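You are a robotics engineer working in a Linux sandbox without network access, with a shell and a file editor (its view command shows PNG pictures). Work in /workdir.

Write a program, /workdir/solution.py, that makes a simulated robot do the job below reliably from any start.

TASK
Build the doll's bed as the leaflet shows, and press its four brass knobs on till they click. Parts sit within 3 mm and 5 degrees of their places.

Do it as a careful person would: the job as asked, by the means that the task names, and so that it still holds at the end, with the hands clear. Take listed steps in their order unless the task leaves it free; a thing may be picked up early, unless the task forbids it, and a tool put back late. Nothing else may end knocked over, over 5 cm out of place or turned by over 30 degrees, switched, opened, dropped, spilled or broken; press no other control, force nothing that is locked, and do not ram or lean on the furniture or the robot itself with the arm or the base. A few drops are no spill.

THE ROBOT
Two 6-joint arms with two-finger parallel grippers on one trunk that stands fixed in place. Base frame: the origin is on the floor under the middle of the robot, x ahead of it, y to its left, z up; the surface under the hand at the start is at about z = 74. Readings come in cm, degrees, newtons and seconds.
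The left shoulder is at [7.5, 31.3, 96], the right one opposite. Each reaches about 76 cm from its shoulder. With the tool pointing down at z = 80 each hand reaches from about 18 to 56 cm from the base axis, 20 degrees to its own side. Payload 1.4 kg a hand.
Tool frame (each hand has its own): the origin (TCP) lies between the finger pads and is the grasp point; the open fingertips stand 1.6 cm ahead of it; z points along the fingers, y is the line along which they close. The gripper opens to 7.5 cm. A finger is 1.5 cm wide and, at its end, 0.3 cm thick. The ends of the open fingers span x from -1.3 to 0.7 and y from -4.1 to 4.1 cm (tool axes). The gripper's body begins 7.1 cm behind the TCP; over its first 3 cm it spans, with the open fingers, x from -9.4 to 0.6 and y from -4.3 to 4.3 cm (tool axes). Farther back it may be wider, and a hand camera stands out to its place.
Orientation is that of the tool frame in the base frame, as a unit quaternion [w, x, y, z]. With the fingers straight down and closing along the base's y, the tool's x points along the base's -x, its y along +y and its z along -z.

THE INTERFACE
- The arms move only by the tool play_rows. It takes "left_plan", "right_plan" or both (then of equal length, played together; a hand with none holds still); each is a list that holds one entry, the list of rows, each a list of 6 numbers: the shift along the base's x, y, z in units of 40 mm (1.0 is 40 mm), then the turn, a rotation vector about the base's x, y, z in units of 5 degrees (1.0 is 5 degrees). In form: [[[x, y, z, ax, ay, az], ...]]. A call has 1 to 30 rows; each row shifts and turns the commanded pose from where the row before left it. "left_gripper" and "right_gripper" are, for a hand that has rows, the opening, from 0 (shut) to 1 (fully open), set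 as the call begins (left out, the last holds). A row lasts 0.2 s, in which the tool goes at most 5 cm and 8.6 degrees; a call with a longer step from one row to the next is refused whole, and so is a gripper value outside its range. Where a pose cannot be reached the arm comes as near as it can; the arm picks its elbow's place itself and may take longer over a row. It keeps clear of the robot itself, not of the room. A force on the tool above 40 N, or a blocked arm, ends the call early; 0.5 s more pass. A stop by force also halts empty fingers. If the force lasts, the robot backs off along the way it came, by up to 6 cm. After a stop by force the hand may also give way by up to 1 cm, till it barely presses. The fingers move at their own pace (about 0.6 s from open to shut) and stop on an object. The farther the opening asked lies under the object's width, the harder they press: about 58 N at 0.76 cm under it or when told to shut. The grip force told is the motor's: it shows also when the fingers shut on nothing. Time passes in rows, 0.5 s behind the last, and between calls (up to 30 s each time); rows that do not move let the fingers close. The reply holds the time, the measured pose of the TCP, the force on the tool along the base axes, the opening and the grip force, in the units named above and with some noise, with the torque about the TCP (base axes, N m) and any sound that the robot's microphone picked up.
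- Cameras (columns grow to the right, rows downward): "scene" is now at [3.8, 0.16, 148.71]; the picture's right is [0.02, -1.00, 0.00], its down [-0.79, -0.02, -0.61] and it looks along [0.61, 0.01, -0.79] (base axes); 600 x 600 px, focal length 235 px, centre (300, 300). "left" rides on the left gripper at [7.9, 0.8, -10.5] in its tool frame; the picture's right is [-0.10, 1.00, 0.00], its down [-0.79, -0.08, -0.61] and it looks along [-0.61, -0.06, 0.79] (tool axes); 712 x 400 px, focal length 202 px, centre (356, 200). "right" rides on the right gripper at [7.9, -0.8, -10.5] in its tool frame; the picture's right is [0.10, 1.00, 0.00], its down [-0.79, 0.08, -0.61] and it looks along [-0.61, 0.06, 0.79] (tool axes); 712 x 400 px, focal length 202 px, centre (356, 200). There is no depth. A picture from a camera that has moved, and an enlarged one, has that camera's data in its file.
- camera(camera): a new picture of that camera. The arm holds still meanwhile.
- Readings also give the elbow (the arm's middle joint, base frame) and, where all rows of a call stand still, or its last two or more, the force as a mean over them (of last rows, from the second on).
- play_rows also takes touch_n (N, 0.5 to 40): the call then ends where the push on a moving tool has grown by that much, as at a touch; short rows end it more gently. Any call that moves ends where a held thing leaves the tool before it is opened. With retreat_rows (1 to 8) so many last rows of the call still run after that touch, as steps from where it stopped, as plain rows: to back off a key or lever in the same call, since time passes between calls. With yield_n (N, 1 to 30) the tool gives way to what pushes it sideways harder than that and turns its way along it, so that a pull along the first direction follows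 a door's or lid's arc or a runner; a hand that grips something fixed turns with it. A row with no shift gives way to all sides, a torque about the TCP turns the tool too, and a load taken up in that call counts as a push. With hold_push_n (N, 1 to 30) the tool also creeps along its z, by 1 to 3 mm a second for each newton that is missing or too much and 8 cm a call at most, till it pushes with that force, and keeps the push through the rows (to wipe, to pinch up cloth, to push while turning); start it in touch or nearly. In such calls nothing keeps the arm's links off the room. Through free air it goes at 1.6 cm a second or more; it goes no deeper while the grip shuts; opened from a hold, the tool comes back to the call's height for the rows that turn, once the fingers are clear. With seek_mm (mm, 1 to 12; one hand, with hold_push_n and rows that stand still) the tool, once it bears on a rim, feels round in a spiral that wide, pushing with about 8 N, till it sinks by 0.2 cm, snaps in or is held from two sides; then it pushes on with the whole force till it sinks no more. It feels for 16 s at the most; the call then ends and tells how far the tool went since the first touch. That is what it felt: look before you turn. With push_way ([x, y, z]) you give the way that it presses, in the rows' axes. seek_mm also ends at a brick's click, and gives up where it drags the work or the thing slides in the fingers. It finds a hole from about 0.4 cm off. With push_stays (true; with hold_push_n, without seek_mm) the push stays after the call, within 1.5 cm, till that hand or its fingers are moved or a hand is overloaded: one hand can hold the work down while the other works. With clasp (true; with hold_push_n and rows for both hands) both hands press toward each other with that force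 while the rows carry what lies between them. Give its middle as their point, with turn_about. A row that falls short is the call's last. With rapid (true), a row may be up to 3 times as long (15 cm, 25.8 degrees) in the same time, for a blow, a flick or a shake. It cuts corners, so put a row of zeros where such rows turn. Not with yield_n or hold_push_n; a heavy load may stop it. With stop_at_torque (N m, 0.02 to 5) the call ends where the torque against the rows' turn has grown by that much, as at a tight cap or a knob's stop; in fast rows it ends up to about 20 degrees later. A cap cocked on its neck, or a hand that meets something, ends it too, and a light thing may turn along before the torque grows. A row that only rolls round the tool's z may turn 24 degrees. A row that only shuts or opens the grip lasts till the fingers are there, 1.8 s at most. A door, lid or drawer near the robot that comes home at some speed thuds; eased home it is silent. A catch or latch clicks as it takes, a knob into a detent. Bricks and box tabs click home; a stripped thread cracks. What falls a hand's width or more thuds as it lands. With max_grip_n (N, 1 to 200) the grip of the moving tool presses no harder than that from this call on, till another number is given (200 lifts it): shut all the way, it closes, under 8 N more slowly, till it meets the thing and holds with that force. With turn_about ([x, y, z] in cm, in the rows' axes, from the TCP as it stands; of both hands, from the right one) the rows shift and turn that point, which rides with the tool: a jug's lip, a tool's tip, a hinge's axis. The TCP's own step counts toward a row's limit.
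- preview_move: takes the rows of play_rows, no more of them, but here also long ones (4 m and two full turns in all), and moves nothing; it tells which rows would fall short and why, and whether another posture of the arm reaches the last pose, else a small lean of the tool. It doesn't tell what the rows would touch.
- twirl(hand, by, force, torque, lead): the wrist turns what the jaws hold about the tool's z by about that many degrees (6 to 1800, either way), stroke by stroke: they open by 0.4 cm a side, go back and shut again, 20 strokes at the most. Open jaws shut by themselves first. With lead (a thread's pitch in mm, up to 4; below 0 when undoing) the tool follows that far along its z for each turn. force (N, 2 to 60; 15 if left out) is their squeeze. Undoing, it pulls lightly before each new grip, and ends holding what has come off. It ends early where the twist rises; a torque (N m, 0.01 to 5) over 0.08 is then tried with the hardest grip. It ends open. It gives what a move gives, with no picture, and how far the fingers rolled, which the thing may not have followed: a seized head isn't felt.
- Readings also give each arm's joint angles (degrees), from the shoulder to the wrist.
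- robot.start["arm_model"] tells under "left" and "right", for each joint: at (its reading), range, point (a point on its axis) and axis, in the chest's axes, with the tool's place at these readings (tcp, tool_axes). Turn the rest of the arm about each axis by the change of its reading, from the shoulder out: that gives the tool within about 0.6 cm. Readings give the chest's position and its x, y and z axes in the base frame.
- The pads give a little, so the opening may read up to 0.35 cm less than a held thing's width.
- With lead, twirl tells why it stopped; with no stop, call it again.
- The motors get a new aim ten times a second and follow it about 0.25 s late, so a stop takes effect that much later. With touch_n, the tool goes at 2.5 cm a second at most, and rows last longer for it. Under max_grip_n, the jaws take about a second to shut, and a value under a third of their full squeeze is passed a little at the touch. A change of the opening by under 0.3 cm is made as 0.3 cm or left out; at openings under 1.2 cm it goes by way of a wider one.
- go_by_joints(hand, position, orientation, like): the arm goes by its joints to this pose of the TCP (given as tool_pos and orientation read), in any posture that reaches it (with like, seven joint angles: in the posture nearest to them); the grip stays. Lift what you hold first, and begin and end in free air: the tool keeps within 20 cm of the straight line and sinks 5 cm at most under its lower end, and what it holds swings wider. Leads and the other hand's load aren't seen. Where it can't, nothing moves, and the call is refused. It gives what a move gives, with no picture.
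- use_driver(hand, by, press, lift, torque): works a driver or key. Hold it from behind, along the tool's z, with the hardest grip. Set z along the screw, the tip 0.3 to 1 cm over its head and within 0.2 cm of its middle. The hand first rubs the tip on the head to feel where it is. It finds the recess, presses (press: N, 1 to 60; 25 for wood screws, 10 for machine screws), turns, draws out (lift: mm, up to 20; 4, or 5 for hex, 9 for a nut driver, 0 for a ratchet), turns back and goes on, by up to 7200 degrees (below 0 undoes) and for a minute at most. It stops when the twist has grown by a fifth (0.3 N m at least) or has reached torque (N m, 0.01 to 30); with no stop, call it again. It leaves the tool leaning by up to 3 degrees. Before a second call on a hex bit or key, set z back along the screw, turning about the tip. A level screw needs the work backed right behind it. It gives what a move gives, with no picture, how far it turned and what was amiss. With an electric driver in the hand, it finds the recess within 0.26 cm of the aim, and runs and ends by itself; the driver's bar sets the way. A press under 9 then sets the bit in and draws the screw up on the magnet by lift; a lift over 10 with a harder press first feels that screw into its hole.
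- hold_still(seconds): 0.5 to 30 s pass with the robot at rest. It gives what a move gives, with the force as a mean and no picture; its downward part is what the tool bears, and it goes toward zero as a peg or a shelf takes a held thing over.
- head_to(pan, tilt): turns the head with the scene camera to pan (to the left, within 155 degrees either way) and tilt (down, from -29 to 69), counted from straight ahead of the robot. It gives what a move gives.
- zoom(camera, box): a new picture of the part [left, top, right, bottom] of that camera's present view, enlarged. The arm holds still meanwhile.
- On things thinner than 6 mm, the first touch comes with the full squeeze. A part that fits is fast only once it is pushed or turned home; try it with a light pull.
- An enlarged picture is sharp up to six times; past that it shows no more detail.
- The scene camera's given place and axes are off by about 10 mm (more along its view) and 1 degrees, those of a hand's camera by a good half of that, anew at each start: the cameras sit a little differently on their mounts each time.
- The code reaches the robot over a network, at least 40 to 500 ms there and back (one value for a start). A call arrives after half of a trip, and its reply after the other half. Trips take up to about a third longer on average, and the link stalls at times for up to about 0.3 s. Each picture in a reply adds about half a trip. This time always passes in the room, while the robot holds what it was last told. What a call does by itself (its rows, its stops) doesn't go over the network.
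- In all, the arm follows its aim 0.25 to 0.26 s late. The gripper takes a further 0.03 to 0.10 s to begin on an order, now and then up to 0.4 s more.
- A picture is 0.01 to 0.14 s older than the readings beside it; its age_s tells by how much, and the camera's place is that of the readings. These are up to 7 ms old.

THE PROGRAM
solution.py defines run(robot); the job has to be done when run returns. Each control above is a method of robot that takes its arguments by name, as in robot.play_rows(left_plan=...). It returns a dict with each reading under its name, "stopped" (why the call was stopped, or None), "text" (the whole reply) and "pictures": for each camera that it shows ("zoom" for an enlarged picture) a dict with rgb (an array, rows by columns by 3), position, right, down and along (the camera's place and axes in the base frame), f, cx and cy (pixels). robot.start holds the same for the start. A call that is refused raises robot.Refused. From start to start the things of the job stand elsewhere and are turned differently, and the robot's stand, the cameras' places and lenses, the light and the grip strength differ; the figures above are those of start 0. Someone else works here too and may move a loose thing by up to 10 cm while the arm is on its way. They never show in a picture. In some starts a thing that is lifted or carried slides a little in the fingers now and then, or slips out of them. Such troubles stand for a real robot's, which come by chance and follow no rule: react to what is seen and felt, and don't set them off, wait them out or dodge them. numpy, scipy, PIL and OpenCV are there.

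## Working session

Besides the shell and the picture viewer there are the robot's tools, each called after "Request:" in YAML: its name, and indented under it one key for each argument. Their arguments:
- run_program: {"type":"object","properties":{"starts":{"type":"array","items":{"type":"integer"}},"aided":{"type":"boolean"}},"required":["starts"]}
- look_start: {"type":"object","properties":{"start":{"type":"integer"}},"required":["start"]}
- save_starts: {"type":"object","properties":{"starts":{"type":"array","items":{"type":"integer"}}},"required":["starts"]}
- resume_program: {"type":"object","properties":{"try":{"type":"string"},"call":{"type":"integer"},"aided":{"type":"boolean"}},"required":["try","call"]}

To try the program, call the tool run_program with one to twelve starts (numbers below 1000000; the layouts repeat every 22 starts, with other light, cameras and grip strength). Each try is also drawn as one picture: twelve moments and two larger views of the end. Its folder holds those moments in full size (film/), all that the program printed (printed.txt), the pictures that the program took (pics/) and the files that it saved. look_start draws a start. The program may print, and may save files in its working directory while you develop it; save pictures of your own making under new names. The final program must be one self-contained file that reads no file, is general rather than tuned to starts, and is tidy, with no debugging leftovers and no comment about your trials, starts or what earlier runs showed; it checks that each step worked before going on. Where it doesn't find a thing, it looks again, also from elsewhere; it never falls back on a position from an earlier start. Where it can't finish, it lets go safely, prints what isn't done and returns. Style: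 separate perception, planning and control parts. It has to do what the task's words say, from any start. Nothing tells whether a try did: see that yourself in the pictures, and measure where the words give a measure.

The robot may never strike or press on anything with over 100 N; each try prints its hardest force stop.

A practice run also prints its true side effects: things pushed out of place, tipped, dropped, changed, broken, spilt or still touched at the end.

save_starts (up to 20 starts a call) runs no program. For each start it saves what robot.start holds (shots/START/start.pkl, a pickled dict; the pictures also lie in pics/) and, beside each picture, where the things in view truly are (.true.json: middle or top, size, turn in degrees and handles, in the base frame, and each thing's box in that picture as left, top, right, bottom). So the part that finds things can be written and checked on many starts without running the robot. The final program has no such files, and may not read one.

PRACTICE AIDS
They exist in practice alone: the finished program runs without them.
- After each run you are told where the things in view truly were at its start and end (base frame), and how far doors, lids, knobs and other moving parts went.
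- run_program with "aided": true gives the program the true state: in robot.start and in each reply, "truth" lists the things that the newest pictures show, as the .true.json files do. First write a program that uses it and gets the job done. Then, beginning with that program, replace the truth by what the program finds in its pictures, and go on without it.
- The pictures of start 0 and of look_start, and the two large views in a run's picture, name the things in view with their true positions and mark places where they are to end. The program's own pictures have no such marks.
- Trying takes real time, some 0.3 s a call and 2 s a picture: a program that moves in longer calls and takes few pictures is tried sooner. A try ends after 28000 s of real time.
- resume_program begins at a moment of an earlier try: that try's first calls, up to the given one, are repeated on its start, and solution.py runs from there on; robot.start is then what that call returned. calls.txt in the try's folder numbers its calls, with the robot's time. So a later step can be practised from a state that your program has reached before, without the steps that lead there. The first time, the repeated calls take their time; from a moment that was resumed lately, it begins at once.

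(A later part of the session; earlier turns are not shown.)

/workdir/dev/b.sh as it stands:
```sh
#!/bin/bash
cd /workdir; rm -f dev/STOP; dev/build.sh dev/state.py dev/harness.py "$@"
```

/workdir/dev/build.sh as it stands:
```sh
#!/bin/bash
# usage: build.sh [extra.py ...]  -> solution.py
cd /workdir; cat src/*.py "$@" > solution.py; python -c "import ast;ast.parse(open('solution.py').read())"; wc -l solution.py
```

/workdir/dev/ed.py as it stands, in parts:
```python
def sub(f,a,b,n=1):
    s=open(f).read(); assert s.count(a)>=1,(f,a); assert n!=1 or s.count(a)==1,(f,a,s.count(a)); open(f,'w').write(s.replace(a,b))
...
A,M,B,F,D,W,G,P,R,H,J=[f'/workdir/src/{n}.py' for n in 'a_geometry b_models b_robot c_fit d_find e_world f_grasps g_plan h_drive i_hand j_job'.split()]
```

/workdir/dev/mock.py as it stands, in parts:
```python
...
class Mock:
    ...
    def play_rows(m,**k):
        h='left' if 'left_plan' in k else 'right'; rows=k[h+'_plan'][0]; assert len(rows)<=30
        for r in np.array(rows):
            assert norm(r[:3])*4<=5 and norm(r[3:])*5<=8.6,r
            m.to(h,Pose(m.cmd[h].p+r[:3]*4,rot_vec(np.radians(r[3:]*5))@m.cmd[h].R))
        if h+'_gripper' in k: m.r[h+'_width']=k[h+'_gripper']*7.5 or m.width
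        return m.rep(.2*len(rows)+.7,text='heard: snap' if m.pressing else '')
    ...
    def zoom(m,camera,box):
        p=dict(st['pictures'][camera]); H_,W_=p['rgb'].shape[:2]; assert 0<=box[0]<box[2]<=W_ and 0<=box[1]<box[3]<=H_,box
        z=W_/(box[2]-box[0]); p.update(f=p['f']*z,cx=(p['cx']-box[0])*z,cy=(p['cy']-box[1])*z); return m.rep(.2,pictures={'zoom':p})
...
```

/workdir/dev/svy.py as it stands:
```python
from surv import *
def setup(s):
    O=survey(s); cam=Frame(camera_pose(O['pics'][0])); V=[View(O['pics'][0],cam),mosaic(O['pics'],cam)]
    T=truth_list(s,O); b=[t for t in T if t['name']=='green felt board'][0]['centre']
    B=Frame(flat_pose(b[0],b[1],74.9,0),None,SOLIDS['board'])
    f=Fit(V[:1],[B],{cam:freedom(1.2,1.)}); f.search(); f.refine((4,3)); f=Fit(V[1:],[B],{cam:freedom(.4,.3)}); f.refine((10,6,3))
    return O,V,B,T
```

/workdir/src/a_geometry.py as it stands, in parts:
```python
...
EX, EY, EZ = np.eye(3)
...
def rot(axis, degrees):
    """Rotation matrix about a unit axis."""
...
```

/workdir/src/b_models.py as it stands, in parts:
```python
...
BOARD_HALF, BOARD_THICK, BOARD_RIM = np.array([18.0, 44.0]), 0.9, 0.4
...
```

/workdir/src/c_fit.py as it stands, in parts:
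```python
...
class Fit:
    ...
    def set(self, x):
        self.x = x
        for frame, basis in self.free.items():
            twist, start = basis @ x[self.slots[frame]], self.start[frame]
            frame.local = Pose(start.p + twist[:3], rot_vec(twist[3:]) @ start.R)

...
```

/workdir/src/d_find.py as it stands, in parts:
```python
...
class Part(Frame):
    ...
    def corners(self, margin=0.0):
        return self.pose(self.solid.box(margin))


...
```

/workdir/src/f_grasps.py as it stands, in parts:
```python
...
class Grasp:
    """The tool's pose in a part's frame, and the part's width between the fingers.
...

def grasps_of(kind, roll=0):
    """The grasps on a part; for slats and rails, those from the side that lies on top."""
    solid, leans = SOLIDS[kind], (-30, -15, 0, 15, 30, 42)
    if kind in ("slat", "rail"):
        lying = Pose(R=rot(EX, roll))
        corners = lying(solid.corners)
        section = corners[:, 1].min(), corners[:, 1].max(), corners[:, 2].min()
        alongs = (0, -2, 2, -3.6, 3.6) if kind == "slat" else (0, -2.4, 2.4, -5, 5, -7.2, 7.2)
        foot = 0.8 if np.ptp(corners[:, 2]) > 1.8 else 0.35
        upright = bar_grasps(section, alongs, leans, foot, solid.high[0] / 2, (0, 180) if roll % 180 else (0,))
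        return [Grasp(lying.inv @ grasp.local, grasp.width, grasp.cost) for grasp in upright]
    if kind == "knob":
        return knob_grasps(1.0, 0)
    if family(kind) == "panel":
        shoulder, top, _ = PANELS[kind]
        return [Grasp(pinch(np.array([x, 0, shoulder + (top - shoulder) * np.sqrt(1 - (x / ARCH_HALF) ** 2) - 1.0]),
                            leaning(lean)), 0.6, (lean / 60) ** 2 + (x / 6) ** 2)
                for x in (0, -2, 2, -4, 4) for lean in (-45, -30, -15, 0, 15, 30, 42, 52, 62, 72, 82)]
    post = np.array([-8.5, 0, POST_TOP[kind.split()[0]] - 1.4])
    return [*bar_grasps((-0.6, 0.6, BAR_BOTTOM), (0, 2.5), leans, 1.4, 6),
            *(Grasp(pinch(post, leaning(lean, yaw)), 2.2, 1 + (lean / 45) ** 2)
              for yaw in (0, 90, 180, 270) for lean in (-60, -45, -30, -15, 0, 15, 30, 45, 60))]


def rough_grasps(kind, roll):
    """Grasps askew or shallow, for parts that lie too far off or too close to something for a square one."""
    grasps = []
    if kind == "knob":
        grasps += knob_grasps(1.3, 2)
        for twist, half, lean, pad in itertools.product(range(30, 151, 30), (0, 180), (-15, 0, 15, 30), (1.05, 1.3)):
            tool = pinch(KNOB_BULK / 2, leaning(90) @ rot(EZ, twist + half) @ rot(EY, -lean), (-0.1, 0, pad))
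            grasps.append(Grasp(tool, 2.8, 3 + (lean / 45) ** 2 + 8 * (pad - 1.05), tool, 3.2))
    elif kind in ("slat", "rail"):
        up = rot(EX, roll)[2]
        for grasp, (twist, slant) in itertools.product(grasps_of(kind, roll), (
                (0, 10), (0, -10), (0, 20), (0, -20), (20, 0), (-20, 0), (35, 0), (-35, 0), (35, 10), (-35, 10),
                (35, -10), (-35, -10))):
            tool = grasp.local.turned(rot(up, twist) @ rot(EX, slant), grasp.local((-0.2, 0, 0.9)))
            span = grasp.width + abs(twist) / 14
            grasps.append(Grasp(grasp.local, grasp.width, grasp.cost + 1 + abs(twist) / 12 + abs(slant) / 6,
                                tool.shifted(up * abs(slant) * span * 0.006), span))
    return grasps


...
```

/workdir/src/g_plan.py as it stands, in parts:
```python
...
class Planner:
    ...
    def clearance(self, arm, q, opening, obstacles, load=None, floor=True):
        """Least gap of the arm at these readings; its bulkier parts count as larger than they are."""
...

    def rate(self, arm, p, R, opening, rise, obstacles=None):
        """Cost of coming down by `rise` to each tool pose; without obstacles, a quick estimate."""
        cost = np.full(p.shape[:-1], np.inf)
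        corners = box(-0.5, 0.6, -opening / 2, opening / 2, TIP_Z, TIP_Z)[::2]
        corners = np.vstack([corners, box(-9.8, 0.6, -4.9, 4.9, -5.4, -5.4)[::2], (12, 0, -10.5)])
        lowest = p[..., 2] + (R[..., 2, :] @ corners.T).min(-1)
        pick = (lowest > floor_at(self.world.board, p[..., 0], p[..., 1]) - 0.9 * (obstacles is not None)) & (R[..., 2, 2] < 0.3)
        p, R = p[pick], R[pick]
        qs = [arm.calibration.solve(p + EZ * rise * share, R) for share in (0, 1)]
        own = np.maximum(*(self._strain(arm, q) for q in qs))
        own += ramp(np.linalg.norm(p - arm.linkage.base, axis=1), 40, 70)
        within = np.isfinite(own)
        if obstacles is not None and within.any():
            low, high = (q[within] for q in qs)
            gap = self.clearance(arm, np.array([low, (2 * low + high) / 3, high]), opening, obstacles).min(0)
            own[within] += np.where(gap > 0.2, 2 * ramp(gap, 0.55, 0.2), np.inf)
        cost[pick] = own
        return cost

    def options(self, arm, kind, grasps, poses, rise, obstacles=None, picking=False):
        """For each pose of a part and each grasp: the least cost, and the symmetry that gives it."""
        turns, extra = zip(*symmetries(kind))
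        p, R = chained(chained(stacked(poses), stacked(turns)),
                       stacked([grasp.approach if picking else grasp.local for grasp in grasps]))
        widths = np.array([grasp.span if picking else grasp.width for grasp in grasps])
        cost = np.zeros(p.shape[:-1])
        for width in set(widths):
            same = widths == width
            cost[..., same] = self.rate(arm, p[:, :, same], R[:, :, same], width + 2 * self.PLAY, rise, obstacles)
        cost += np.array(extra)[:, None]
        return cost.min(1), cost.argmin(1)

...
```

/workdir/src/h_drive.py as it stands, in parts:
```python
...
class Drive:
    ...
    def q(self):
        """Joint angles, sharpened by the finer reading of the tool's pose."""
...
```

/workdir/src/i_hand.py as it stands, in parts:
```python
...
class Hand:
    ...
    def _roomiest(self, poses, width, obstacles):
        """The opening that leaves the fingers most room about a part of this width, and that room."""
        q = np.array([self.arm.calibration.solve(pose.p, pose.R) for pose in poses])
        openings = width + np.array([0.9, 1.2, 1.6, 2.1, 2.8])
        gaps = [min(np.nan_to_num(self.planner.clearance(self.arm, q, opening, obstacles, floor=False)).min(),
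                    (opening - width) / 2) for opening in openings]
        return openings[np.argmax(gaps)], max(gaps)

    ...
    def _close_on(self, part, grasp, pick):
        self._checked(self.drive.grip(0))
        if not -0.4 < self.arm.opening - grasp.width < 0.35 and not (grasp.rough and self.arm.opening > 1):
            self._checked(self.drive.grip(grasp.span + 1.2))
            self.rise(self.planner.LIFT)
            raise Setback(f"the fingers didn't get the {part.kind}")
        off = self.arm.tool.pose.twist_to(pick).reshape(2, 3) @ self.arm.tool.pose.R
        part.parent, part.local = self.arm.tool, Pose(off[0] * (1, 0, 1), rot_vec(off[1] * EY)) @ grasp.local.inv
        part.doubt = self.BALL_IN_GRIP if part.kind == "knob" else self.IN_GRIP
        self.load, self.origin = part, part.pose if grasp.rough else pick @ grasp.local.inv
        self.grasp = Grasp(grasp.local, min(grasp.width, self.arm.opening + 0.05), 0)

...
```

View /workdir/runs/016_start6/pics/025_left.png

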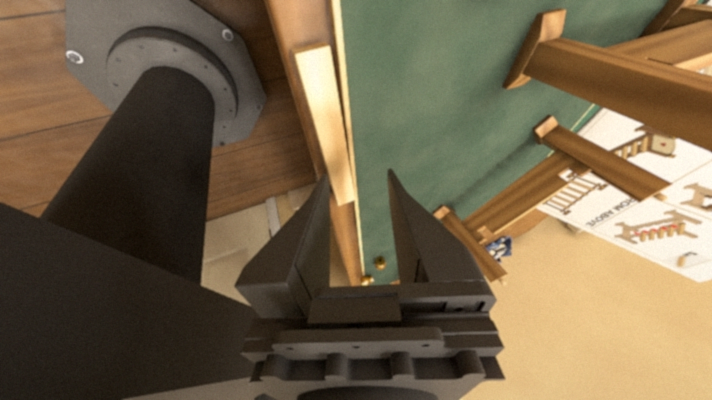

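```bash
cd /workdir && cat > solution.py <<'EOF'
import numpy as np
def run(robot):
    np.set_printoptions(precision=2,suppress=True)
    def show(tag,r):
        print(tag,r['left_tool_pos'],r['left_contact_force'],r['left_width'],r['left_joint angles'],r['stopped'])
    def pics():
        r=robot.zoom(camera='scene',box=[190,340,310,460]); r=robot.zoom(camera='left',box=[250,60,460,260])
        T=r.get('truth') or []
        T=T['things'] if isinstance(T,dict) else T
        print([(t['name'],t['centre'],t['yaw']) for t in T if 'slat' in t['name'] or 'board' in t['name']][:3])
    show('start',robot.start); pics()
    for o in (0.5,0.4,0.32,0):
        r=robot.play_rows(left_plan=[[[0]*6]*2],left_gripper=o); show(f'grip {o}',r); pics()
    for k in range(6):
        r=robot.play_rows(left_plan=[[[0,0,0.12,0,0,0],[0]*6]]); show(f'up {k}',r)
        if k%2: pics()
EOF
echo ok
```

```text
ok
```

Request:
resume_program:
  try: "016_start6"
  call: 23
  aided: true

```text
start 6: the program ran to its end; ended at 84 s after 26 calls; force stops 0; side effects: bed knob on the floor; bed slat is still touched; picture: runs/017_start6/film.png
truly, at the start (base frame, cm): short bed end middle [52.6, 1.7, 81.5], turned 136.0 degrees; side rail middle [60.3, 49.5, 76.4], turned 89.0 degrees; side rail middle [47.5, 30.2, 76.4], turned 0.0 degrees; bed slat middle [48.6, 47.9, 75.6], turned 119.0 degrees; bed slat middle [39.7, 41.0, 75.6], turned -90.0 degrees; bed slat middle [46.0, 25.0, 75.6], turned -172.0 degrees; bed slat middle [29.7, 14.7, 74.7], turned 92.0 degrees; bed slat middle [55.3, 41.0, 75.6], turned -90.0 degrees; tall heart panel middle [48.5, -31.0, 81.0], turned -90.0 degrees; short heart panel middle [48.5, -26.0, 78.5], turned -90.0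 degrees; bed knob middle [31.3, -20.8, 76.0], turned -22.0 degrees; bed knob middle [48.2, -10.2, 76.0], turned -86.0 degrees; bed knob middle [34.5, -13.7, 76.0], turned 74.0 degrees; bed knob middle [29.5, -32.4, 75.1], turned 127.0 degrees; panel holder middle [48.5, -28.5, 76.3], turned -90.0 degrees; tall bed end middle [56.0, 18.5, 83.5], turned -90.0 degrees
truly, at the end (base frame, cm): short bed end middle [51.8, 2.0, 81.5], turned 137.0 degrees; side rail middle [58.9, 49.9, 76.4], turned 88.0 degrees; side rail middle [46.3, 30.4, 76.4], turned 1.0 degrees; bed slat middle [47.2, 48.1, 75.6], turned 119.0 degrees; bed slat middle [38.4, 41.1, 75.6], turned -89.0 degrees; bed slat middle [44.9, 25.2, 75.6], turned -171.0 degrees; bed slat middle [29.2, 14.6, 76.5], turned 91.0 degrees; bed slat middle [54.0, 41.3, 75.6], turned -89.0 degrees; tall heart panel middle [48.2, -30.8, 81.0], turned -89.0 degrees; short heart panel middle [48.1, -25.8, 78.5], turned -89.0 degrees; bed knob middle [23.3, -25.3, 1.1], turned 138.0 degrees; bed knob middle [47.8, -10.0, 76.0], turned -18.0 degrees; bed knob middle [34.1, -13.7, 76.0], turned 4.0 degrees; bed knob middle [29.3, -32.6, 75.1], turned -143.0 degrees; green felt board middle [48.2, 5.2, 74.4], turned -89.0 degrees; tall bed end middle [55.0, 18.8, 83.5], turned -89.0 degrees
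start [28.95, 14.12, 76.34] [0.0, 0.9, -1.2] 4.81 [41.7, 13.6, 0.0, 154.5, -16.2, 90.9, -45.3] None
[('bed slat', [48.6, 47.9, 75.6], 119.0), ('bed slat', [39.7, 41.0, 75.6], -90.0), ('bed slat', [46.0, 25.0, 75.6], -172.0)]
grip 0.5 [28.73, 14.11, 76.23] [-1.3, -0.3, 1.0] 3.93 [41.8, 13.6, 0.0, 154.5, -15.7, 90.6, -45.2] None
[('bed slat', [48.6, 47.9, 75.6], 119.0), ('bed slat', [39.7, 41.0, 75.6], -90.0), ('bed slat', [46.0, 25.0, 75.6], -172.0)]
grip 0.4 [28.74, 14.19, 76.26] [-2.8, 0.1, 1.4] 3.77 [41.7, 13.5, 0.0, 154.5, -15.6, 90.6, -45.2] None
[('bed slat', [48.4, 47.9, 75.6], 119.0), ('bed slat', [39.5, 41.0, 75.6], -90.0), ('bed slat', [45.9, 25.0, 75.6], -172.0)]
grip 0.32 [28.69, 14.19, 76.27] [-4.8, 0.0, 2.3] 3.63 [41.8, 13.5, 0.0, 154.5, -15.6, 90.7, -45.2] None
[('bed slat', [48.3, 47.9, 75.6], 119.0), ('bed slat', [39.4, 41.0, 75.6], -90.0), ('bed slat', [45.7, 25.0, 75.6], -172.0)]
grip 0 [28.65, 14.19, 76.26] [-4.5, -0.9, 2.3] 3.56 [41.9, 13.4, 0.0, 154.6, -15.6, 90.8, -45.2] None
[('bed slat', [48.2, 47.9, 75.6], 119.0), ('bed slat', [39.3, 41.0, 75.6], -90.0), ('bed slat', [45.7, 25.0, 75.6], -172.0)]
up 0 [28.09, 14.22, 76.61] [-6.7, 2.3, 5.4] 2.07 [42.1, 11.6, 0.0, 154.6, -12.8, 90.0, -44.8] None
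up 1 [27.95, 14.2, 76.88] [-5.2, 1.4, 2.7] 1.91 [42.1, 10.7, 0.0, 154.4, -11.5, 89.8, -44.8] None
[('bed slat', [47.2, 48.1, 75.6], 119.0), ('bed slat', [38.4, 41.1, 75.6], -89.0), ('bed slat', [44.9, 25.2, 75.6], -171.0)]
up 2 [27.96, 14.2, 76.93] [-1.7, -0.5, -5.9] 1.91 [42.1, 10.6, 0.0, 154.4, -11.3, 89.8, -44.8] None
up 3 [27.97, 14.31, 77.27] [-1.0, 0.5, -7.3] 1.91 [42.1, 9.4, 0.0, 154.3, -10.1, 89.9, -44.8] None
[('bed slat', [47.2, 48.1, 75.6], 119.0), ('bed slat', [38.4, 41.1, 75.6], -89.0), ('bed slat', [44.9, 25.2, 75.6], -171.0)]
up 4 [28.34, 14.08, 78.0] [-1.0, -0.4, -6.4] 1.91 [42.1, 7.9, 0.0, 153.8, -9.0, 90.1, -44.9] None
up 5 [28.25, 14.17, 78.43] [-1.5, -0.1, -7.5] 1.91 [42.0, 6.5, 0.0, 153.7, -7.3, 90.2, -44.9] None
[('bed slat', [47.2, 48.1, 75.6], 119.0), ('bed slat', [38.4, 41.1, 75.6], -89.0), ('bed slat', [44.9, 25.2, 75.6], -171.0)]
```

```bash
cd /workdir && ls runs/017_start6/pics | grep png | tr '\n' ' '; cat dev/mont.py | head -20
```

```text
033_zoom.png 034_zoom.png 036_zoom.png 037_zoom.png 040_zoom.png 041_zoom.png 044_zoom.png 045_zoom.png 048_zoom.png 049_zoom.png 052_zoom.png 053_zoom.png 057_zoom.png 058_zoom.png 061_zoom.png 062_zoom.png import sys
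from PIL import Image, ImageDraw
# usage: mont.py out cols [r] files...   (r rotates hand pictures by 180)
out=sys.argv[1]; cols=int(sys.argv[2]); fs=sys.argv[3:]; rot=False; sc=1
if fs[0]=='r': rot=True; fs=fs[1:]
if fs[0].startswith('s='): sc=float(fs[0][2:]); fs=fs[1:]
ims=[Image.open(f).convert('RGB') for f in fs]
ims=[i.rotate(180) if rot and i.width!=i.height else i for i in ims]
if sc!=1: ims=[i.resize((int(i.width*sc),int(i.height*sc)),Image.LANCZOS) for i in ims]
w=max(i.width for i in ims);h=max(i.height for i in ims)
W=Image.new('RGB',(w*cols,h*((len(ims)+cols-1)//cols)))
for k,i in enumerate(ims):
    ImageDraw.Draw(i).text((3,3),fs[k].split('/')[-1],fill=(255,255,0)); W.paste(i,((k%cols)*w,(k//cols)*h))
W.save(out)
```

```bash
cd /workdir && P=runs/017_start6/pics; python dev/mont.py /tmp/m.png 3 s=0.8 $P/034_zoom.png $P/049_zoom.png $P/053_zoom.png $P/033_zoom.png $P/048_zoom.png $P/052_zoom.png
```

```text
(no output)
```

View /tmp/m.png

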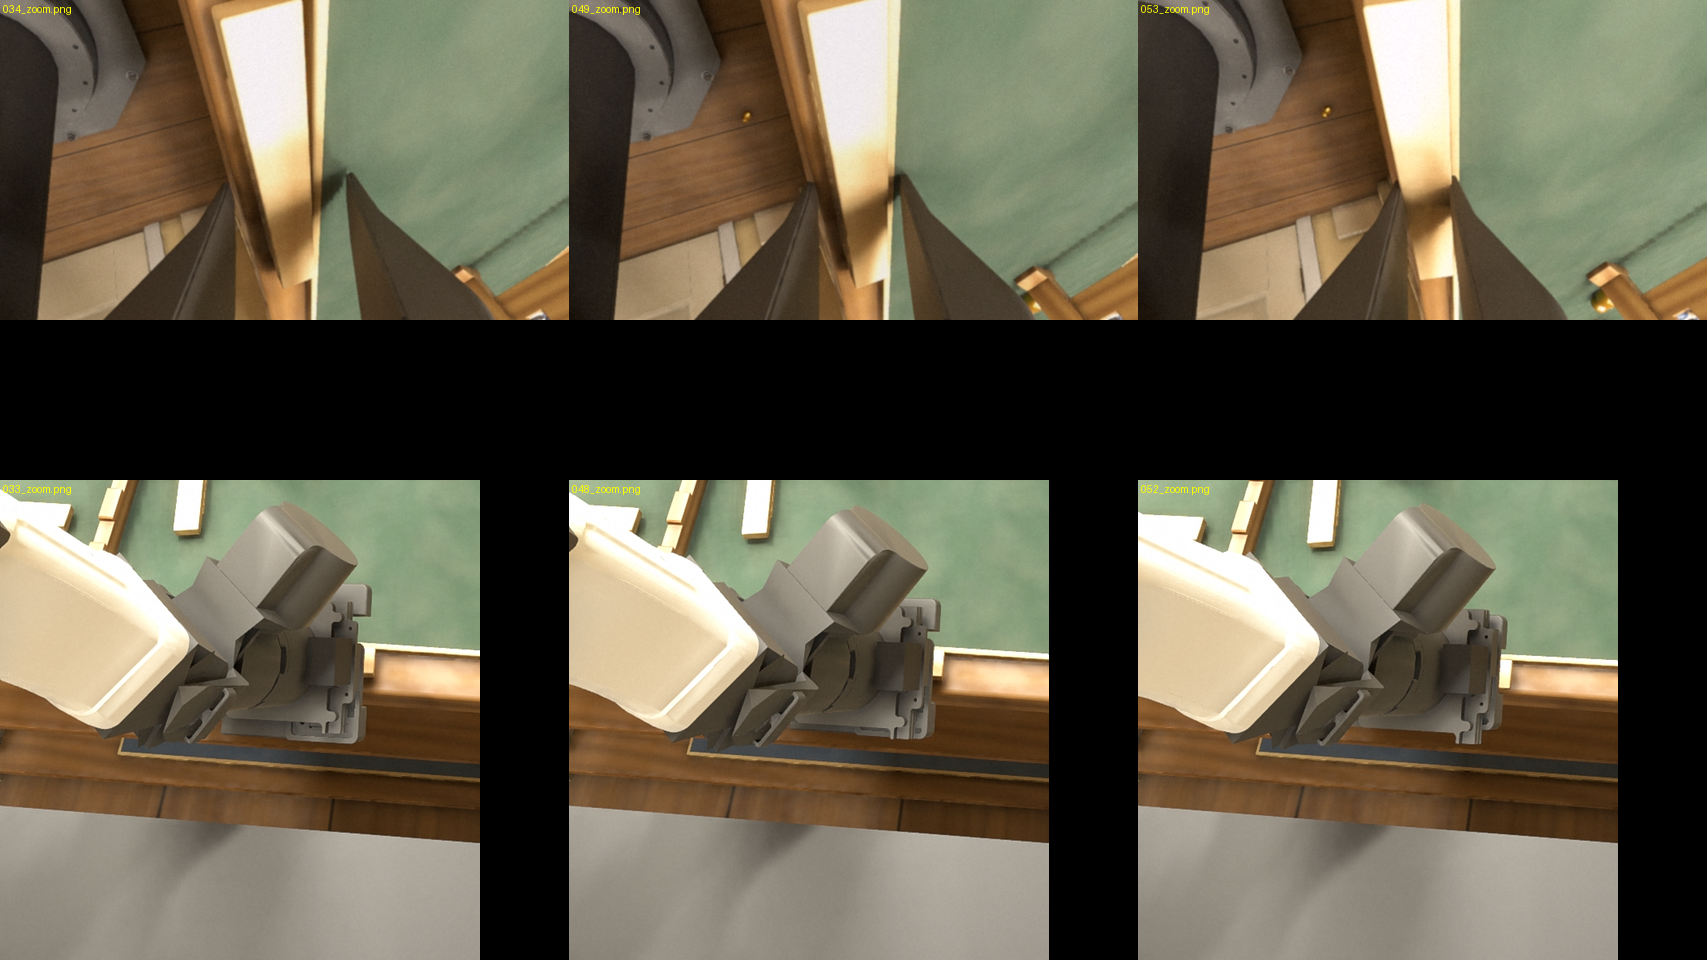

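```bash
cd /workdir && cp bak/src_1900/../../solution.py /tmp/exp_last.py 2>/dev/null; for f in runs/01[34]_start*/log.txt; do awk -v f=$f '/MOVE/{r=($0~/rough True/); if(r) m=$0} r&&/grip 0.00/{print f, substr(m,14,150), "=>", $NF; r=0}' $f; done | cut -c6-220; grep -n "def gripper_balls" -A32 src/b_robot.py; grep -n "def floor_at" -A8 src/*.py; grep -n "FINGER_CUTS" -A8 src/b_robot.py | head -30
```

```text
013_start1/log.txt MOVE knob (56.50,-17.98,76.00 y-35.3 t87.7) -> park (39.37,-35.77,76.00 y79.0 t90.0) right cost 8.0 rough True lean 35 => 2.73
013_start1/log.txt MOVE slat (67.96,28.06,74.90 y83.9 t0.0) -> slat 3 (46.14,-6.21,81.16 y-1.8 t0.0) left cost 9.2 rough True lean 43 => 1.87
013_start4/log.txt MOVE knob (32.10,-28.12,75.90 y-117.1 t84.6) -> park (40.17,-50.26,76.00 y131.3 t90.0) right cost 9.1 rough True lean 14 => 2.74
013_start7/log.txt MOVE rail (60.93,-24.98,74.90 y-65.4 t0.0) -> far rail (48.02,-6.33,79.25 y90.3 t0.0) right cost 5.3 rough True lean 10 => 1.14
014_start10/log.txt MOVE knob (30.34,-15.07,74.94 y27.0 t87.6) -> park (39.77,-51.56,76.00 y139.7 t90.0) right cost 8.7 rough True lean 7 => 2.94
014_start11/log.txt MOVE slat (62.28,47.27,74.75 y99.4 t0.6) -> slat 3 (42.02,0.54,81.24 y-1.2 t0.0) left cost 6.7 rough True lean 42 => 1.94
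014_start11/log.txt MOVE knob (33.21,-22.52,75.43 y5.6 t90.4) -> park (33.20,-30.96,76.00 y151.1 t90.0) right cost 9.3 rough True lean 4 => 2.74
014_start13/log.txt MOVE knob (39.79,-20.82,76.00 y150.4 t88.4) -> park (39.17,-35.03,76.00 y102.7 t90.0) right cost 8.2 rough True lean 2 => 2.01
014_start13/log.txt MOVE knob (32.17,-9.79,74.84 y-61.4 t97.7) -> park (34.56,31.44,76.00 y-13.2 t90.0) left cost 11.3 rough True lean 12 => 2.13
014_start13/log.txt MOVE slat (61.30,34.14,74.77 y85.7 t0.3) -> slat 3 (43.15,-13.50,81.15 y0.6 t0.0) left cost 5.7 rough True lean 42 => 1.90
014_start22/log.txt MOVE slat (56.34,45.24,73.21 y0.8 t17.7) -> park (38.90,33.25,74.90 y99.1 t0.0) left cost 10.8 rough True lean 36 => 1.37
014_start25/log.txt MOVE slat (67.68,39.41,74.78 y128.5 t0.5) -> slat 2 (45.40,-7.14,81.13 y0.1 t0.0) left cost 7.6 rough True lean 42 => 1.94
014_start4/log.txt MOVE knob (32.01,-27.98,75.91 y-108.6 t87.0) -> park (33.82,-32.52,76.00 y151.0 t90.0) right cost 8.1 rough True lean 12 => 2.74
014_start7/log.txt MOVE knob (30.20,-20.15,75.29 y-81.5 t84.7) -> park (34.22,-36.24,76.00 y162.4 t90.0) right cost 8.0 rough True lean 20 => 2.09
014_start7/log.txt MOVE slat (63.80,38.22,74.80 y91.6 t2.8) -> slat 3 (42.30,-6.37,81.21 y1.6 t0.0) left cost 6.0 rough True lean 43 => 1.91
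014_start8/log.txt MOVE slat (34.65,25.31,73.91 y66.0 t10.5) -> slat 2 (43.00,-23.05,81.15 y-0.2 t0.0) right cost 5.4 rough True lean 39 => 1.93
014_start8/log.txt MOVE knob (53.29,-63.09,76.00 y-30.8 t90.1) -> park (37.31,-42.90,76.00 y162.1 t90.0) right cost 6.7 rough True lean 30 => 2.76
61:def gripper_balls(opening):
62-    finger = FINGER_BALLS + (0, opening / 2, 0, 0)
63-    return np.vstack([finger, finger * (1, -1, 1, 1), PALM_BALLS])
64-
65-
66-def spin(axis, degrees):
67-    """Rotation matrices about axis 0, 1 or 2 for an array of angles."""
68-    c, s = np.cos(np.radians(degrees)), np.sin(np.radians(degrees))
69-    a, b = (axis + 1) % 3, (axis + 2) % 3
70-    R = np.zeros(np.shape(degrees) + (3, 3))
71-    R[..., axis, axis], R[..., a, a], R[..., b, b], R[..., a, b], R[..., b, a] = 1, c, c, -s, s
72-    return R
73-
74-
75-class Linkage:
76-    """Kinematics of one arm. Joint angles count from the upright pose, alike for both arms."""
77-
78-    AXES = (2, 1, 1, 1, 0, 2)
79-    LINKS = np.array([(2, 0, 0), (0, 0, 26.4), (-6, 0, 24.5), (0, 0, 7.4), (0, 0, 0), (4.4, 0, 16.63)])
80-    LISTED = [0, 1, 3, 4, 5, 6]
81-    UPRIGHT = np.array([0, 0, 0, 0, 90, 0])
82-    STRAIGHTEST_ELBOW = 22.0
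83-
84-    def __init__(self, model, chest):
85-        self.base = np.r_[model["point"][0][:2], model["point"][1][2]] + np.round(chest, 1)
86-        mirror = np.sign(model["axis"][0][2])
87-        self.signs = np.array([mirror, 1, 1, 1, mirror, mirror])
88-        ends = (np.array(model["range"])[self.LISTED].T - self.UPRIGHT) * self.signs
89-        self.low, self.high = ends.min(0), ends.max(0)
90-        self.low[2] = self.STRAIGHTEST_ELBOW
91-
92-    def from_reading(self, angles):
93-        return (np.array(angles)[self.LISTED] - self.UPRIGHT) * self.signs
src/d_find.py:77:def floor_at(board, x, y):
src/d_find.py-78-    """Height of what lies under places: the felt, or the table beside it."""
src/d_find.py-79-    local = board.pose.inv(np.stack(np.broadcast_arrays(x, y, 0.0), -1))
src/d_find.py-80-    return board.pose.p[2] - BOARD_THICK * np.any(np.abs(local[..., :2]) > BOARD_HALF, -1)
src/d_find.py-81-
src/d_find.py-82-
src/d_find.py-83-def on_edge(kind, pose, board):
src/d_find.py-84-    """Whether a part lies across the board's edge, where it may tilt."""
src/d_find.py-85-    return kind in ("slat", "rail", "knob") and np.ptp(floor_at(board, *pose(SOLIDS[kind].box())[:, :2].T)) > 0
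10:FINGER_CUTS = np.array([(TIP_Z, 0.6, -0.5, 0, 0.26), (0, 0.66, -1.96, 0, 0.5),
11-                        (-1, 0.66, -2.84, 0.07, 0.71), (-3, 0.72, -4.64, 0.2, 1.43),
12-                        (-4.2, 0.75, -6.8, 0.26, 1.9), (-5, 0.78, -9.6, 0.3, 2.2)])
13-
14-
15-def finger_solid(side):
16-    cuts = [box(back, front, side * inner, side * outer, z, z)
17:            for z, front, back, inner, outer in FINGER_CUTS]
18-    pieces = [np.vstack(pair) for pair in zip(cuts, cuts[1:])]
19-    return Solid(pieces, bulk=pieces, sharp=100, veil=0.12)
20-
21-
22-def screen(*boxes):
23-    pieces = [box(*limits) for limits in boxes]
24-    return Solid(pieces, bulk=pieces, spacing=50, veil=0.2)
25-
--
44:        _, front, back, _, outer = (np.interp(-z, -FINGER_CUTS[:, 0], c) for c in FINGER_CUTS.T)
45-        r = outer / 2
46-        count = int(np.ceil((front - back) / (0.7 + 1.2 * r))) + 1
47-        balls.append(beads((front - r, r, z), (back + r, r, z), r, count))
48-    return np.vstack(balls + [beads((-0.4, 1.1, -6.2), (-8.8, 1.1, -6.2), 1.4, 4)])
49-
50-
51-FINGER_BALLS = finger_balls()
52-PALM_BALLS = np.vstack([beads((-1.2, y, -7.6), (-8.2, y, -7.6), 2.3, 4) for y in (-3, 0, 3)]
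```

```bash
cd /workdir && cat dev/dry.py; cat dev/dryall.sh; cat dev/ed.py
```

```text
import sys; sys.path.insert(0,'/workdir/dev')
from svy import *
class FD:
    def __init__(s,side,st): s.side=side; s.linkage=Linkage(st['arm_model'][side],st['chest position']); s.q=s.linkage.from_reading(st[side+'_joint angles'])
    def reading(s,n): return 7.5
class FL:
    def __init__(s,st): s.readings=dict(st)
def true_world(s):
    st=pickle.load(open(f'/workdir/shots/{s}/start.pkl','rb')); W=World(FL(st),[FD(h,st) for h in('left','right')])
    for a in W.arms: a.drive.q=rest_joints(a)
    W.update()
    T=truth_list(s,survey(s)) if s in SURV else truth_all(s); rng=np.random.default_rng(s)
    for t in T:
        k=KIND.get(t['name']); c=t['centre']
        if k is None: continue
        if k=='board': W.board.local=flat_pose(c[0],c[1],74.9,0); continue
        yaw=t['yaw']+(0 if k in('rail','slat') else 90)
        if k=='knob': R=rot(EZ,t['yaw'])@rot(EX,162 if t['tilt']>120 else 90)
        else: R=rot(EZ,yaw)@rot(EX,90 if t['tilt']>60 else 0)
        p=Part(k,resting(k,R,c[0],c[1],t['foot_top_z'][0] if k!='knob' else c[2]-(1.1 if t['tilt']<120 else 1.4)))
        if k=='tall end': p.local=flat_pose(*p.pose.p,0)
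        if k=='holder': W.holder=p
        else: W.parts.append(p)
    return W
def do(P,c,log,tag,slot=None):
    W=P.world; a=c.arm
    for o in W.arms:
        if o is not a: o.drive.q=rest_joints(o)
    W.update()
    q=a.calibration.solve(c.pick.p+EZ*P.LIFT,c.pick.R); r1=P.route(a,P.vantage(a,c.pick.shifted(EZ*P.LIFT),c.grasp.span+2),c.grasp.span+2); a.drive.q=q; W.update()
    c.part.place(Pose(c.part.pose.p+EZ*P.LIFT,c.part.pose.R)); c.part.parent=a.tool; c.part.local=c.grasp.local.inv
    t=c.release@c.grasp.local; q=a.calibration.solve(t.p+EZ*(HOVER[c.part.kind] if c.settled is None else P.LIFT),t.R); r2=P.route(a,P.vantage(a,a.calibration.pose(q),c.grasp.width,c.part),c.grasp.width,c.part); a.drive.q=a.calibration.solve(t.p+EZ*P.LIFT,t.R); W.update()
    lo=''
    if slot is not None and c.settled is None and slot.kind!='tall end':
        qa=a.drive.q; a.drive.q=q; W.update(); o=[x for x in W.arms if x is not a][0]; ql=P.lookout(o,slot); lo='!L' if ql is None else '' if P.route(o,ql,7.5) else '!LR'; a.drive.q=qa; W.update()
    c.part.place(c.settled or c.release)
    ln=np.degrees(np.arccos(-t.R[2,2])); lp=np.degrees(np.arccos(-c.pick.R[2,2]))
    log.append(f"{tag}{a.side[0].upper()}{c.cost:.0f}"+'~'*c.grasp.rough+(f'<{lp:.0f}/{ln:.0f}>' if VERB else '')+('' if r1 else '!R1')+('' if r2 else '!R2')+lo)
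def desc(L): return str([(p.middle[:2].round().astype(int).tolist(),round(p.pose.yaw),round(p.pose.tilt)) for p in L])
def dry(s):
    W=true_world(s); P=Planner(W); t0=time.time(); P.choose_site(); log=[f'{s} n{len(W.parts)} y{P.slots[0].pose.p[1]-13.5:.0f} {time.time()-t0:.0f}s']; n=[0]
    J=Job.__new__(Job); J.world,J.planner,J.cleared=W,P,collections.Counter(); J.search=lambda k:None
    def move(c,sl):
        do(P,c,log,c.part.family[0] if c.settled is None else '_' if sl is cur else 'c'+c.part.family[0],sl); n[0]+=1
        if c.settled is None:
            c.part.local=sl.pose; c.part.slot=sl; sl.part=c.part
            if sl.kind=='knob': pr=P.handle(c.part); log[-1]+=f'/{pr.cost:.0f}' if pr else 'NOPRESS'
            if sl in P.slots[3:4]+P.slots[8:9]+P.slots[10:11]+P.slots[14:]: h=P.handle(P.slots[10].part or P.slots[1].part); log[-1]+='' if h else '[NOSQ]'
    J.move=move
    for cur in P.slots:
        for k in range(12):
            if cur.part or not W.loose(cur.kind): break
            try: J.fill(cur)
            except Setback: log.append('FAIL '+cur.name+desc(W.loose(cur.kind))); break
        else: log.append('LOOP '+cur.name)
    print(' '.join(log),f'= {n[0]} {time.time()-t0:.0f}s'); return W,P
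VERB=0
if __name__=='__main__':
    for s in ([int(a) for a in sys.argv[1:]] or range(20)): dry(s)
cd /workdir; (python dev/dry.py 0 1 2 3 4 5 6 7 8 9 > /tmp/o1 2>&1 &  python dev/dry.py 10 11 12 13 14 15 16 17 18 19 > /tmp/o2 2>&1; wait); cat /tmp/o1 /tmp/o2
def sub(f,a,b,n=1):
    s=open(f).read(); assert s.count(a)>=1,(f,a); assert n!=1 or s.count(a)==1,(f,a,s.count(a)); open(f,'w').write(s.replace(a,b))
def between(f,a,b,new):
    s=open(f).read(); assert s.count(a)==1,(f,a,s.count(a)); i=s.index(a); j=s.index(b,i) if b else len(s); open(f,'w').write(s[:i]+new+s[j:])
A,M,B,F,D,W,G,P,R,H,J=[f'/workdir/src/{n}.py' for n in 'a_geometry b_models b_robot c_fit d_find e_world f_grasps g_plan h_drive i_hand j_job'.split()]
```

```bash
cd /workdir && cat > /tmp/e.py <<'EOF'
import sys; sys.path.insert(0,'/workdir/dev')
from ed import *
sub(P,'''    def rate(self, arm, p, R, opening, rise, obstacles=None):
        """Cost of coming down by `rise` to each tool pose; without obstacles, a quick estimate."""
        cost = np.full(p.shape[:-1], np.inf)
''','''    def rate(self, arm, p, R, opening, width, rise, obstacles=None):
        """Cost of coming down by `rise` to each tool pose and closing there; without obstacles, an estimate."""
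        cost = np.full(p.shape[:-1], np.inf)
''')
sub(P,'''            own[within] += np.where(gap > 0.2,''','''            gap = np.minimum(gap, self.clearance(arm, low, width, []))
            own[within] += np.where(gap > 0.2,''')
sub(P,'''        widths = np.array([grasp.span if picking else grasp.width for grasp in grasps])
        cost = np.zeros(p.shape[:-1])
        for width in set(widths):
            same = widths == width
            cost[..., same] = self.rate(arm, p[:, :, same], R[:, :, same], width + 2 * self.PLAY, rise, obstacles)
''','''        jaws = [((grasp.span if picking else grasp.width) + 2 * self.PLAY, grasp.width) for grasp in grasps]
        cost = np.zeros(p.shape[:-1])
        for jaw in set(jaws):
            same = np.all(np.equal(jaws, jaw), 1)
            cost[..., same] = self.rate(arm, p[:, :, same], R[:, :, same], *jaw, rise, obstacles)
''')
sub(G,'''def grasps_of(kind, roll=0):
    """The grasps on a part; for slats and rails, those from the side that lies on top."""''','''def grasps_of(kind, roll=0, foot=None):
    """The grasps on a part; for slats and rails, those from the side that lies on top."""''')
sub(G,"        foot = 0.8 if np.ptp(corners[:, 2]) > 1.8 else 0.35\n","        foot = foot or (0.8 if np.ptp(corners[:, 2]) > 1.8 else 0.35)\n")
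sub(G,'''        up = rot(EX, roll)[2]
''','''        grasps += [Grasp(grasp.local, grasp.width, 2 + 3 * grasp.cost)
                   for grasp in grasps_of(kind, roll, BOARD_THICK + 0.25)]
        up = rot(EX, roll)[2]
''')
sub(H,'''        gaps = [min(np.nan_to_num(self.planner.clearance(self.arm, q, opening, obstacles, floor=False)).min(),
                    (opening - width) / 2) for opening in openings]
        return''','''        heights = np.array([self.planner.clearance(self.arm, q[0], opening, []) for opening in openings])
        openings = openings[~(heights < min(0.4, heights[0] - 0.03))]
        gaps = [min(np.nan_to_num(self.planner.clearance(self.arm, q, opening, obstacles, floor=False)).min(),
                    (opening - width) / 2) for opening in openings]
        return''')
sub(H,'''        if not -0.4 < self.arm.opening - grasp.width < 0.35 and not (grasp.rough and self.arm.opening > 1):
''','''        if not (1 if grasp.rough else grasp.width - 0.4) < self.arm.opening < grasp.width + 0.35:
''')
EOF
python /tmp/e.py && sed -n 1,60p src/b_robot.py && grep -n "def box_gaps" -A22 src/*.py && dev/build.sh && bash dev/dryall.sh
```

```text
# ======================================================================================
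# Models of the robot (the gripper in its tool frame)
# ======================================================================================

FULL_OPENING, TIP_Z = 7.5, 1.6

# Cuts through a finger: z, front x, back x, and inner and outer y from its gripping face.
FINGER_CUTS = np.array([(TIP_Z, 0.6, -0.5, 0, 0.26), (0, 0.66, -1.96, 0, 0.5),
                        (-1, 0.66, -2.84, 0.07, 0.71), (-3, 0.72, -4.64, 0.2, 1.43),
                        (-4.2, 0.75, -6.8, 0.26, 1.9), (-5, 0.78, -9.6, 0.3, 2.2)])


def finger_solid(side):
    cuts = [box(back, front, side * inner, side * outer, z, z)
            for z, front, back, inner, outer in FINGER_CUTS]
    pieces = [np.vstack(pair) for pair in zip(cuts, cuts[1:])]
    return Solid(pieces, bulk=pieces, sharp=100, veil=0.12)


def screen(*boxes):
    pieces = [box(*limits) for limits in boxes]
    return Solid(pieces, bulk=pieces, spacing=50, veil=0.2)


FINGER_SOLIDS = {side: finger_solid(side) for side in (1, -1)}
FINGER_FEET = {side: screen((-9.8, 0.8, -2 * side, 2.2 * side, -6.8, -5)) for side in (1, -1)}
PALM = screen((-10, 0.6, -4.9, 4.9, -9.3, -5.6), (-7.5, -1.3, -3.1, 3.1, -20, -9))
CAMERA_MOUNT = screen((-2, 8, -2, 2, -12.6, -11), (6.5, 12, -3.3, 3.3, -15, -9.5))
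LINK_SCREENS = {1: screen((-6.5, 6.5, -6.5, 6.5, 0, 32)),
                2: screen((-10.5, -1.5, -4.5, 4.5, -3, 28)),
                3: screen((-4, 4, -4, 4, -3, 4), (-11.5, -3.5, -3.4, 3.4, 3, 11))}


def beads(start, end, radius, count):
    return np.c_[np.linspace(start, end, count), np.full(count, radius)]


def finger_balls():
    """Balls (x, y, z, radius) that fill the finger on the side of +y."""
    balls = []
    for z in (TIP_Z - 0.14, 1.0, 0.4, -0.4, -1.4, -2.6, -3.8, -5.0):
        _, front, back, _, outer = (np.interp(-z, -FINGER_CUTS[:, 0], c) for c in FINGER_CUTS.T)
        r = outer / 2
        count = int(np.ceil((front - back) / (0.7 + 1.2 * r))) + 1
        balls.append(beads((front - r, r, z), (back + r, r, z), r, count))
    return np.vstack(balls + [beads((-0.4, 1.1, -6.2), (-8.8, 1.1, -6.2), 1.4, 4)])


FINGER_BALLS = finger_balls()
PALM_BALLS = np.vstack([beads((-1.2, y, -7.6), (-8.2, y, -7.6), 2.3, 4) for y in (-3, 0, 3)]
                       + [beads((-4.4, 0, -11), (-4.4, 0, -17), 3.8, 3),
                          beads((0.5, 0, -11.8), (5.5, 0, -11.8), 1.6, 3),
                          beads((9.3, -0.8, -12.3), (9.3, 0.8, -12.3), 3.0, 2)])
LINK_BALLS = {1: beads((0, 0, 16), (0, 0, 26.4), 7.0, 2), 2: beads((-6, 0, 4), (-6, 0, 24.5), 5.5, 5),
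              3: beads((-5, 0, 7.4), (-8.5, 0, 7.4), 4.3, 2)}
TRUNK_BOXES = np.array([[(-15, -42, 0), (17.5, 42, 92)], [(-6, -6, 90), (8, 6, 160)]], float)


src/a_geometry.py:254:def box_gaps(points, bodies):
src/a_geometry.py-255-    """Distance from each point to the nearest of the boxes that enclose these bodies."""
src/a_geometry.py-256-    flat = np.reshape(points, (-1, 3)).astype(np.float32)
src/a_geometry.py-257-    gaps = np.full(len(flat), 50.0, np.float32)
src/a_geometry.py-258-    for body in bodies:
src/a_geometry.py-259-        pose = body.pose
src/a_geometry.py-260-        local = (flat - pose.p.astype(np.float32)) @ pose.R.astype(np.float32)
src/a_geometry.py-261-        for low, high in body.solid.bulk.astype(np.float32):
src/a_geometry.py-262-            outside = np.maximum(np.maximum(low - local, local - high), 0)
src/a_geometry.py-263-            np.minimum(gaps, np.einsum("na,na->n", outside, outside) ** 0.5, out=gaps)
src/a_geometry.py-264-    return gaps.reshape(np.shape(points)[:-1])
2900 solution.py
0 n15 y-5 3s ckR5 ckR5 ckR5 eL1 eR2 _L4 rR1 rL2 sL1 sL3 sL2 sL1 _L5 sL1 pR1 pR0 kR3/1 kR1/0 _R4 kR1/0 _R4 kR1/0 = 22 11s
1 n15 y-6 4s ckR4 ckR5 eL2 eR1 _L5 rR2 rL3 sL1 _L6 sR3 sL1 sL2 sL9~ pR2 pR1 _R6 kR3/5 kR2/1 kR2/0 kR1/0 = 20 12s
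2 n15 y-7 3s ckR4 ckR3 ckR5 ckR5 eL2 eR2 _L5 rR2 rL3 sL1 _L5 sR2 sL1 sL2 sL3 pR2 pR0 kR3/5 kR1/1 kR1/0 kR1/0 = 21 11s
3 n15 y0 4s csL4 csL6 ckR4 ckR5 eL2 eR3 _L5 rR2 rL2 sL1 sL2 sL1 sL1 sL6~ pR2 pR1 _R5 kR3/2 kR1/2 _R4 kR1/0 kR1/0 = 22 11s
4 n15 y-12 4s csR4 ckR6 eL2 eR1 rR2 rL3 sR1 _L3 sR1 sL1 sL3 sL2 pR1 pR0 _R5 kR3/3 kR1/0 _R5 kR1/0 _R6 kR1/0 = 21 13s
5 n15 y6 2s csL5 ckR5 ckR5 eL1 eL2 rL2 rL1 sL1 sL1 sL1 sL1 sL2 pL4 pR1 kR3/0 kR1/1 kR2/0 _L5 kL1/0 = 19 9s
6 n15 y2 3s csL6 ckR7 ckR4 eL1 eR2 rL2 rL6~ sL1 sL1 sL1 sL1 sL1 pR2 pR0 kR3/1 _R4 kR1/1 _R5 kR2/0 _R7 kR1/0 = 21 10s
7 n15 y-6 3s csR4 ckR9 ckL6 eL1 eR1 rR1 rL2 sL1 sR1 sL1 sL1 sL6~ pR1 pR0 kL2/2 _R4 kR1/0 _R4 kR1/0 _R5 kR1/0 = 21 10s
8 n14 y-18 2s csR3 ckR5 ckR6 ckR6 eR2 eR1 rR1 rR1 sL1 sR1 sL2 sR3 sL6~ pR1 pR1 kR3/3 kR1/0 kR1!L/0 = 18 9s
9 n15 y0 3s csL5 ckR8~ ckR4 eL2 eR1 _L5 rR2 rL2 sL1 sL2 sL1 sL1 sL2 pR2 pR1 _R6 kR3/2 _R4 kR1/2 _R4 kR1/0 _R5 kR1/0 = 23 10s
10 n15 y-12 3s ceR4 ckR5 ckR7 eL2 eR1 rR2 rL3 sL1 _L3 sR1 sL1 _L4 sR2 sL5~ pR1 pR0 kR3/3 kR1/0 _R5 kR1/0 _R6 kR1/0 = 22 13s
11 n15 y0 3s ckL6 ckL5 ckR5 ckR4 eL1 eR3 rL3 rL1 sL1 sL1 sL1 sL1 sL6~ pR2 pR0 kL3/1 kR1/0 kL1/0 kR1/0 = 19 9s
12 n15 y-8 4s csL5 ckR9~ ckR6 ckR5 eL2 eR1 _L5 rR1 rL4 sL1 _L5 sR2 sL1 sL2 sL6 pR2 pR0 kR4/5 _R5 kR1/1 kR1/0 _R3 kR1/0 = 23 13s
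13 n15 y-12 3s csR3 ckR5 ckR8 ckL6 eL2 eR1 rR2 rL3 sL1 sR0 sL1 sL3 sL5~ pR1 pR0 kL3/3 kR2/0 _R4 kR1/0 _R5 kR1/0 = 21 13s
14 n15 y2 3s csL4 ckR5 ckR5 eL2 eR2 _L5 rR2 rL2 sL1 sL1 sL1 sL1 sL2 pR3 pR1 kR4/2 kR1/2 _R4 kR1/0 _R4 kR0/0 = 21 9s
15 n15 y-15 3s csL6 csL8 ckR7~ ckR5 ckR5 eL2 eR1 rR1 rR2 sL1 _L3 sR1 sL1 _L4 sR2 sL6~ pR1 pR0 _R6 kL2/3 kR1/0 _R5 kR1/0 kR1/0 = 24 13s
16 n14 y-16 2s ckR4 ckR4 ckR5 eR2 eR1 rR1 rR1 sL1 sR2 sL1 _L4 sR1 sL6~ pR1 pR1 kR3/3 kR1/0 kR3!L/0 = 18 8s
17 n15 y-2 3s ckR4 ckR3 eL2 eR2 _L5 rR2 rL2 sL1 sL2 sL1 sL1 sL2 pR2 pR0 kR3/3 kR1/1 kR2/0 _R3 kR1/0 = 19 8s
18 n15 y2 3s csL6 ckR3 ckR5 eL2 eR2 _L5 rR2 rL2 sL1 sL1 sL1 sL1 sL6~ pR3 pR1 _R11!R2 kL2/2 kR1/2 kR3/0 kR1/0 = 20 11s
19 n15 y0 3s ckR4 ckR4 ckR5 eL2 eR2 _L5 rR2 _L5 rL1 sL1 sL2 sL1 sL2 sL4 pR2 pR1 kR3/2 _R4 kR1/2 kR2/0 _R5 kR1/0 = 22 9s
```

```bash
cd /workdir && echo '{"setbacks":5,"limit":150}' > dev/cfg.json && dev/b.sh
```

```text
3058 solution.py
```

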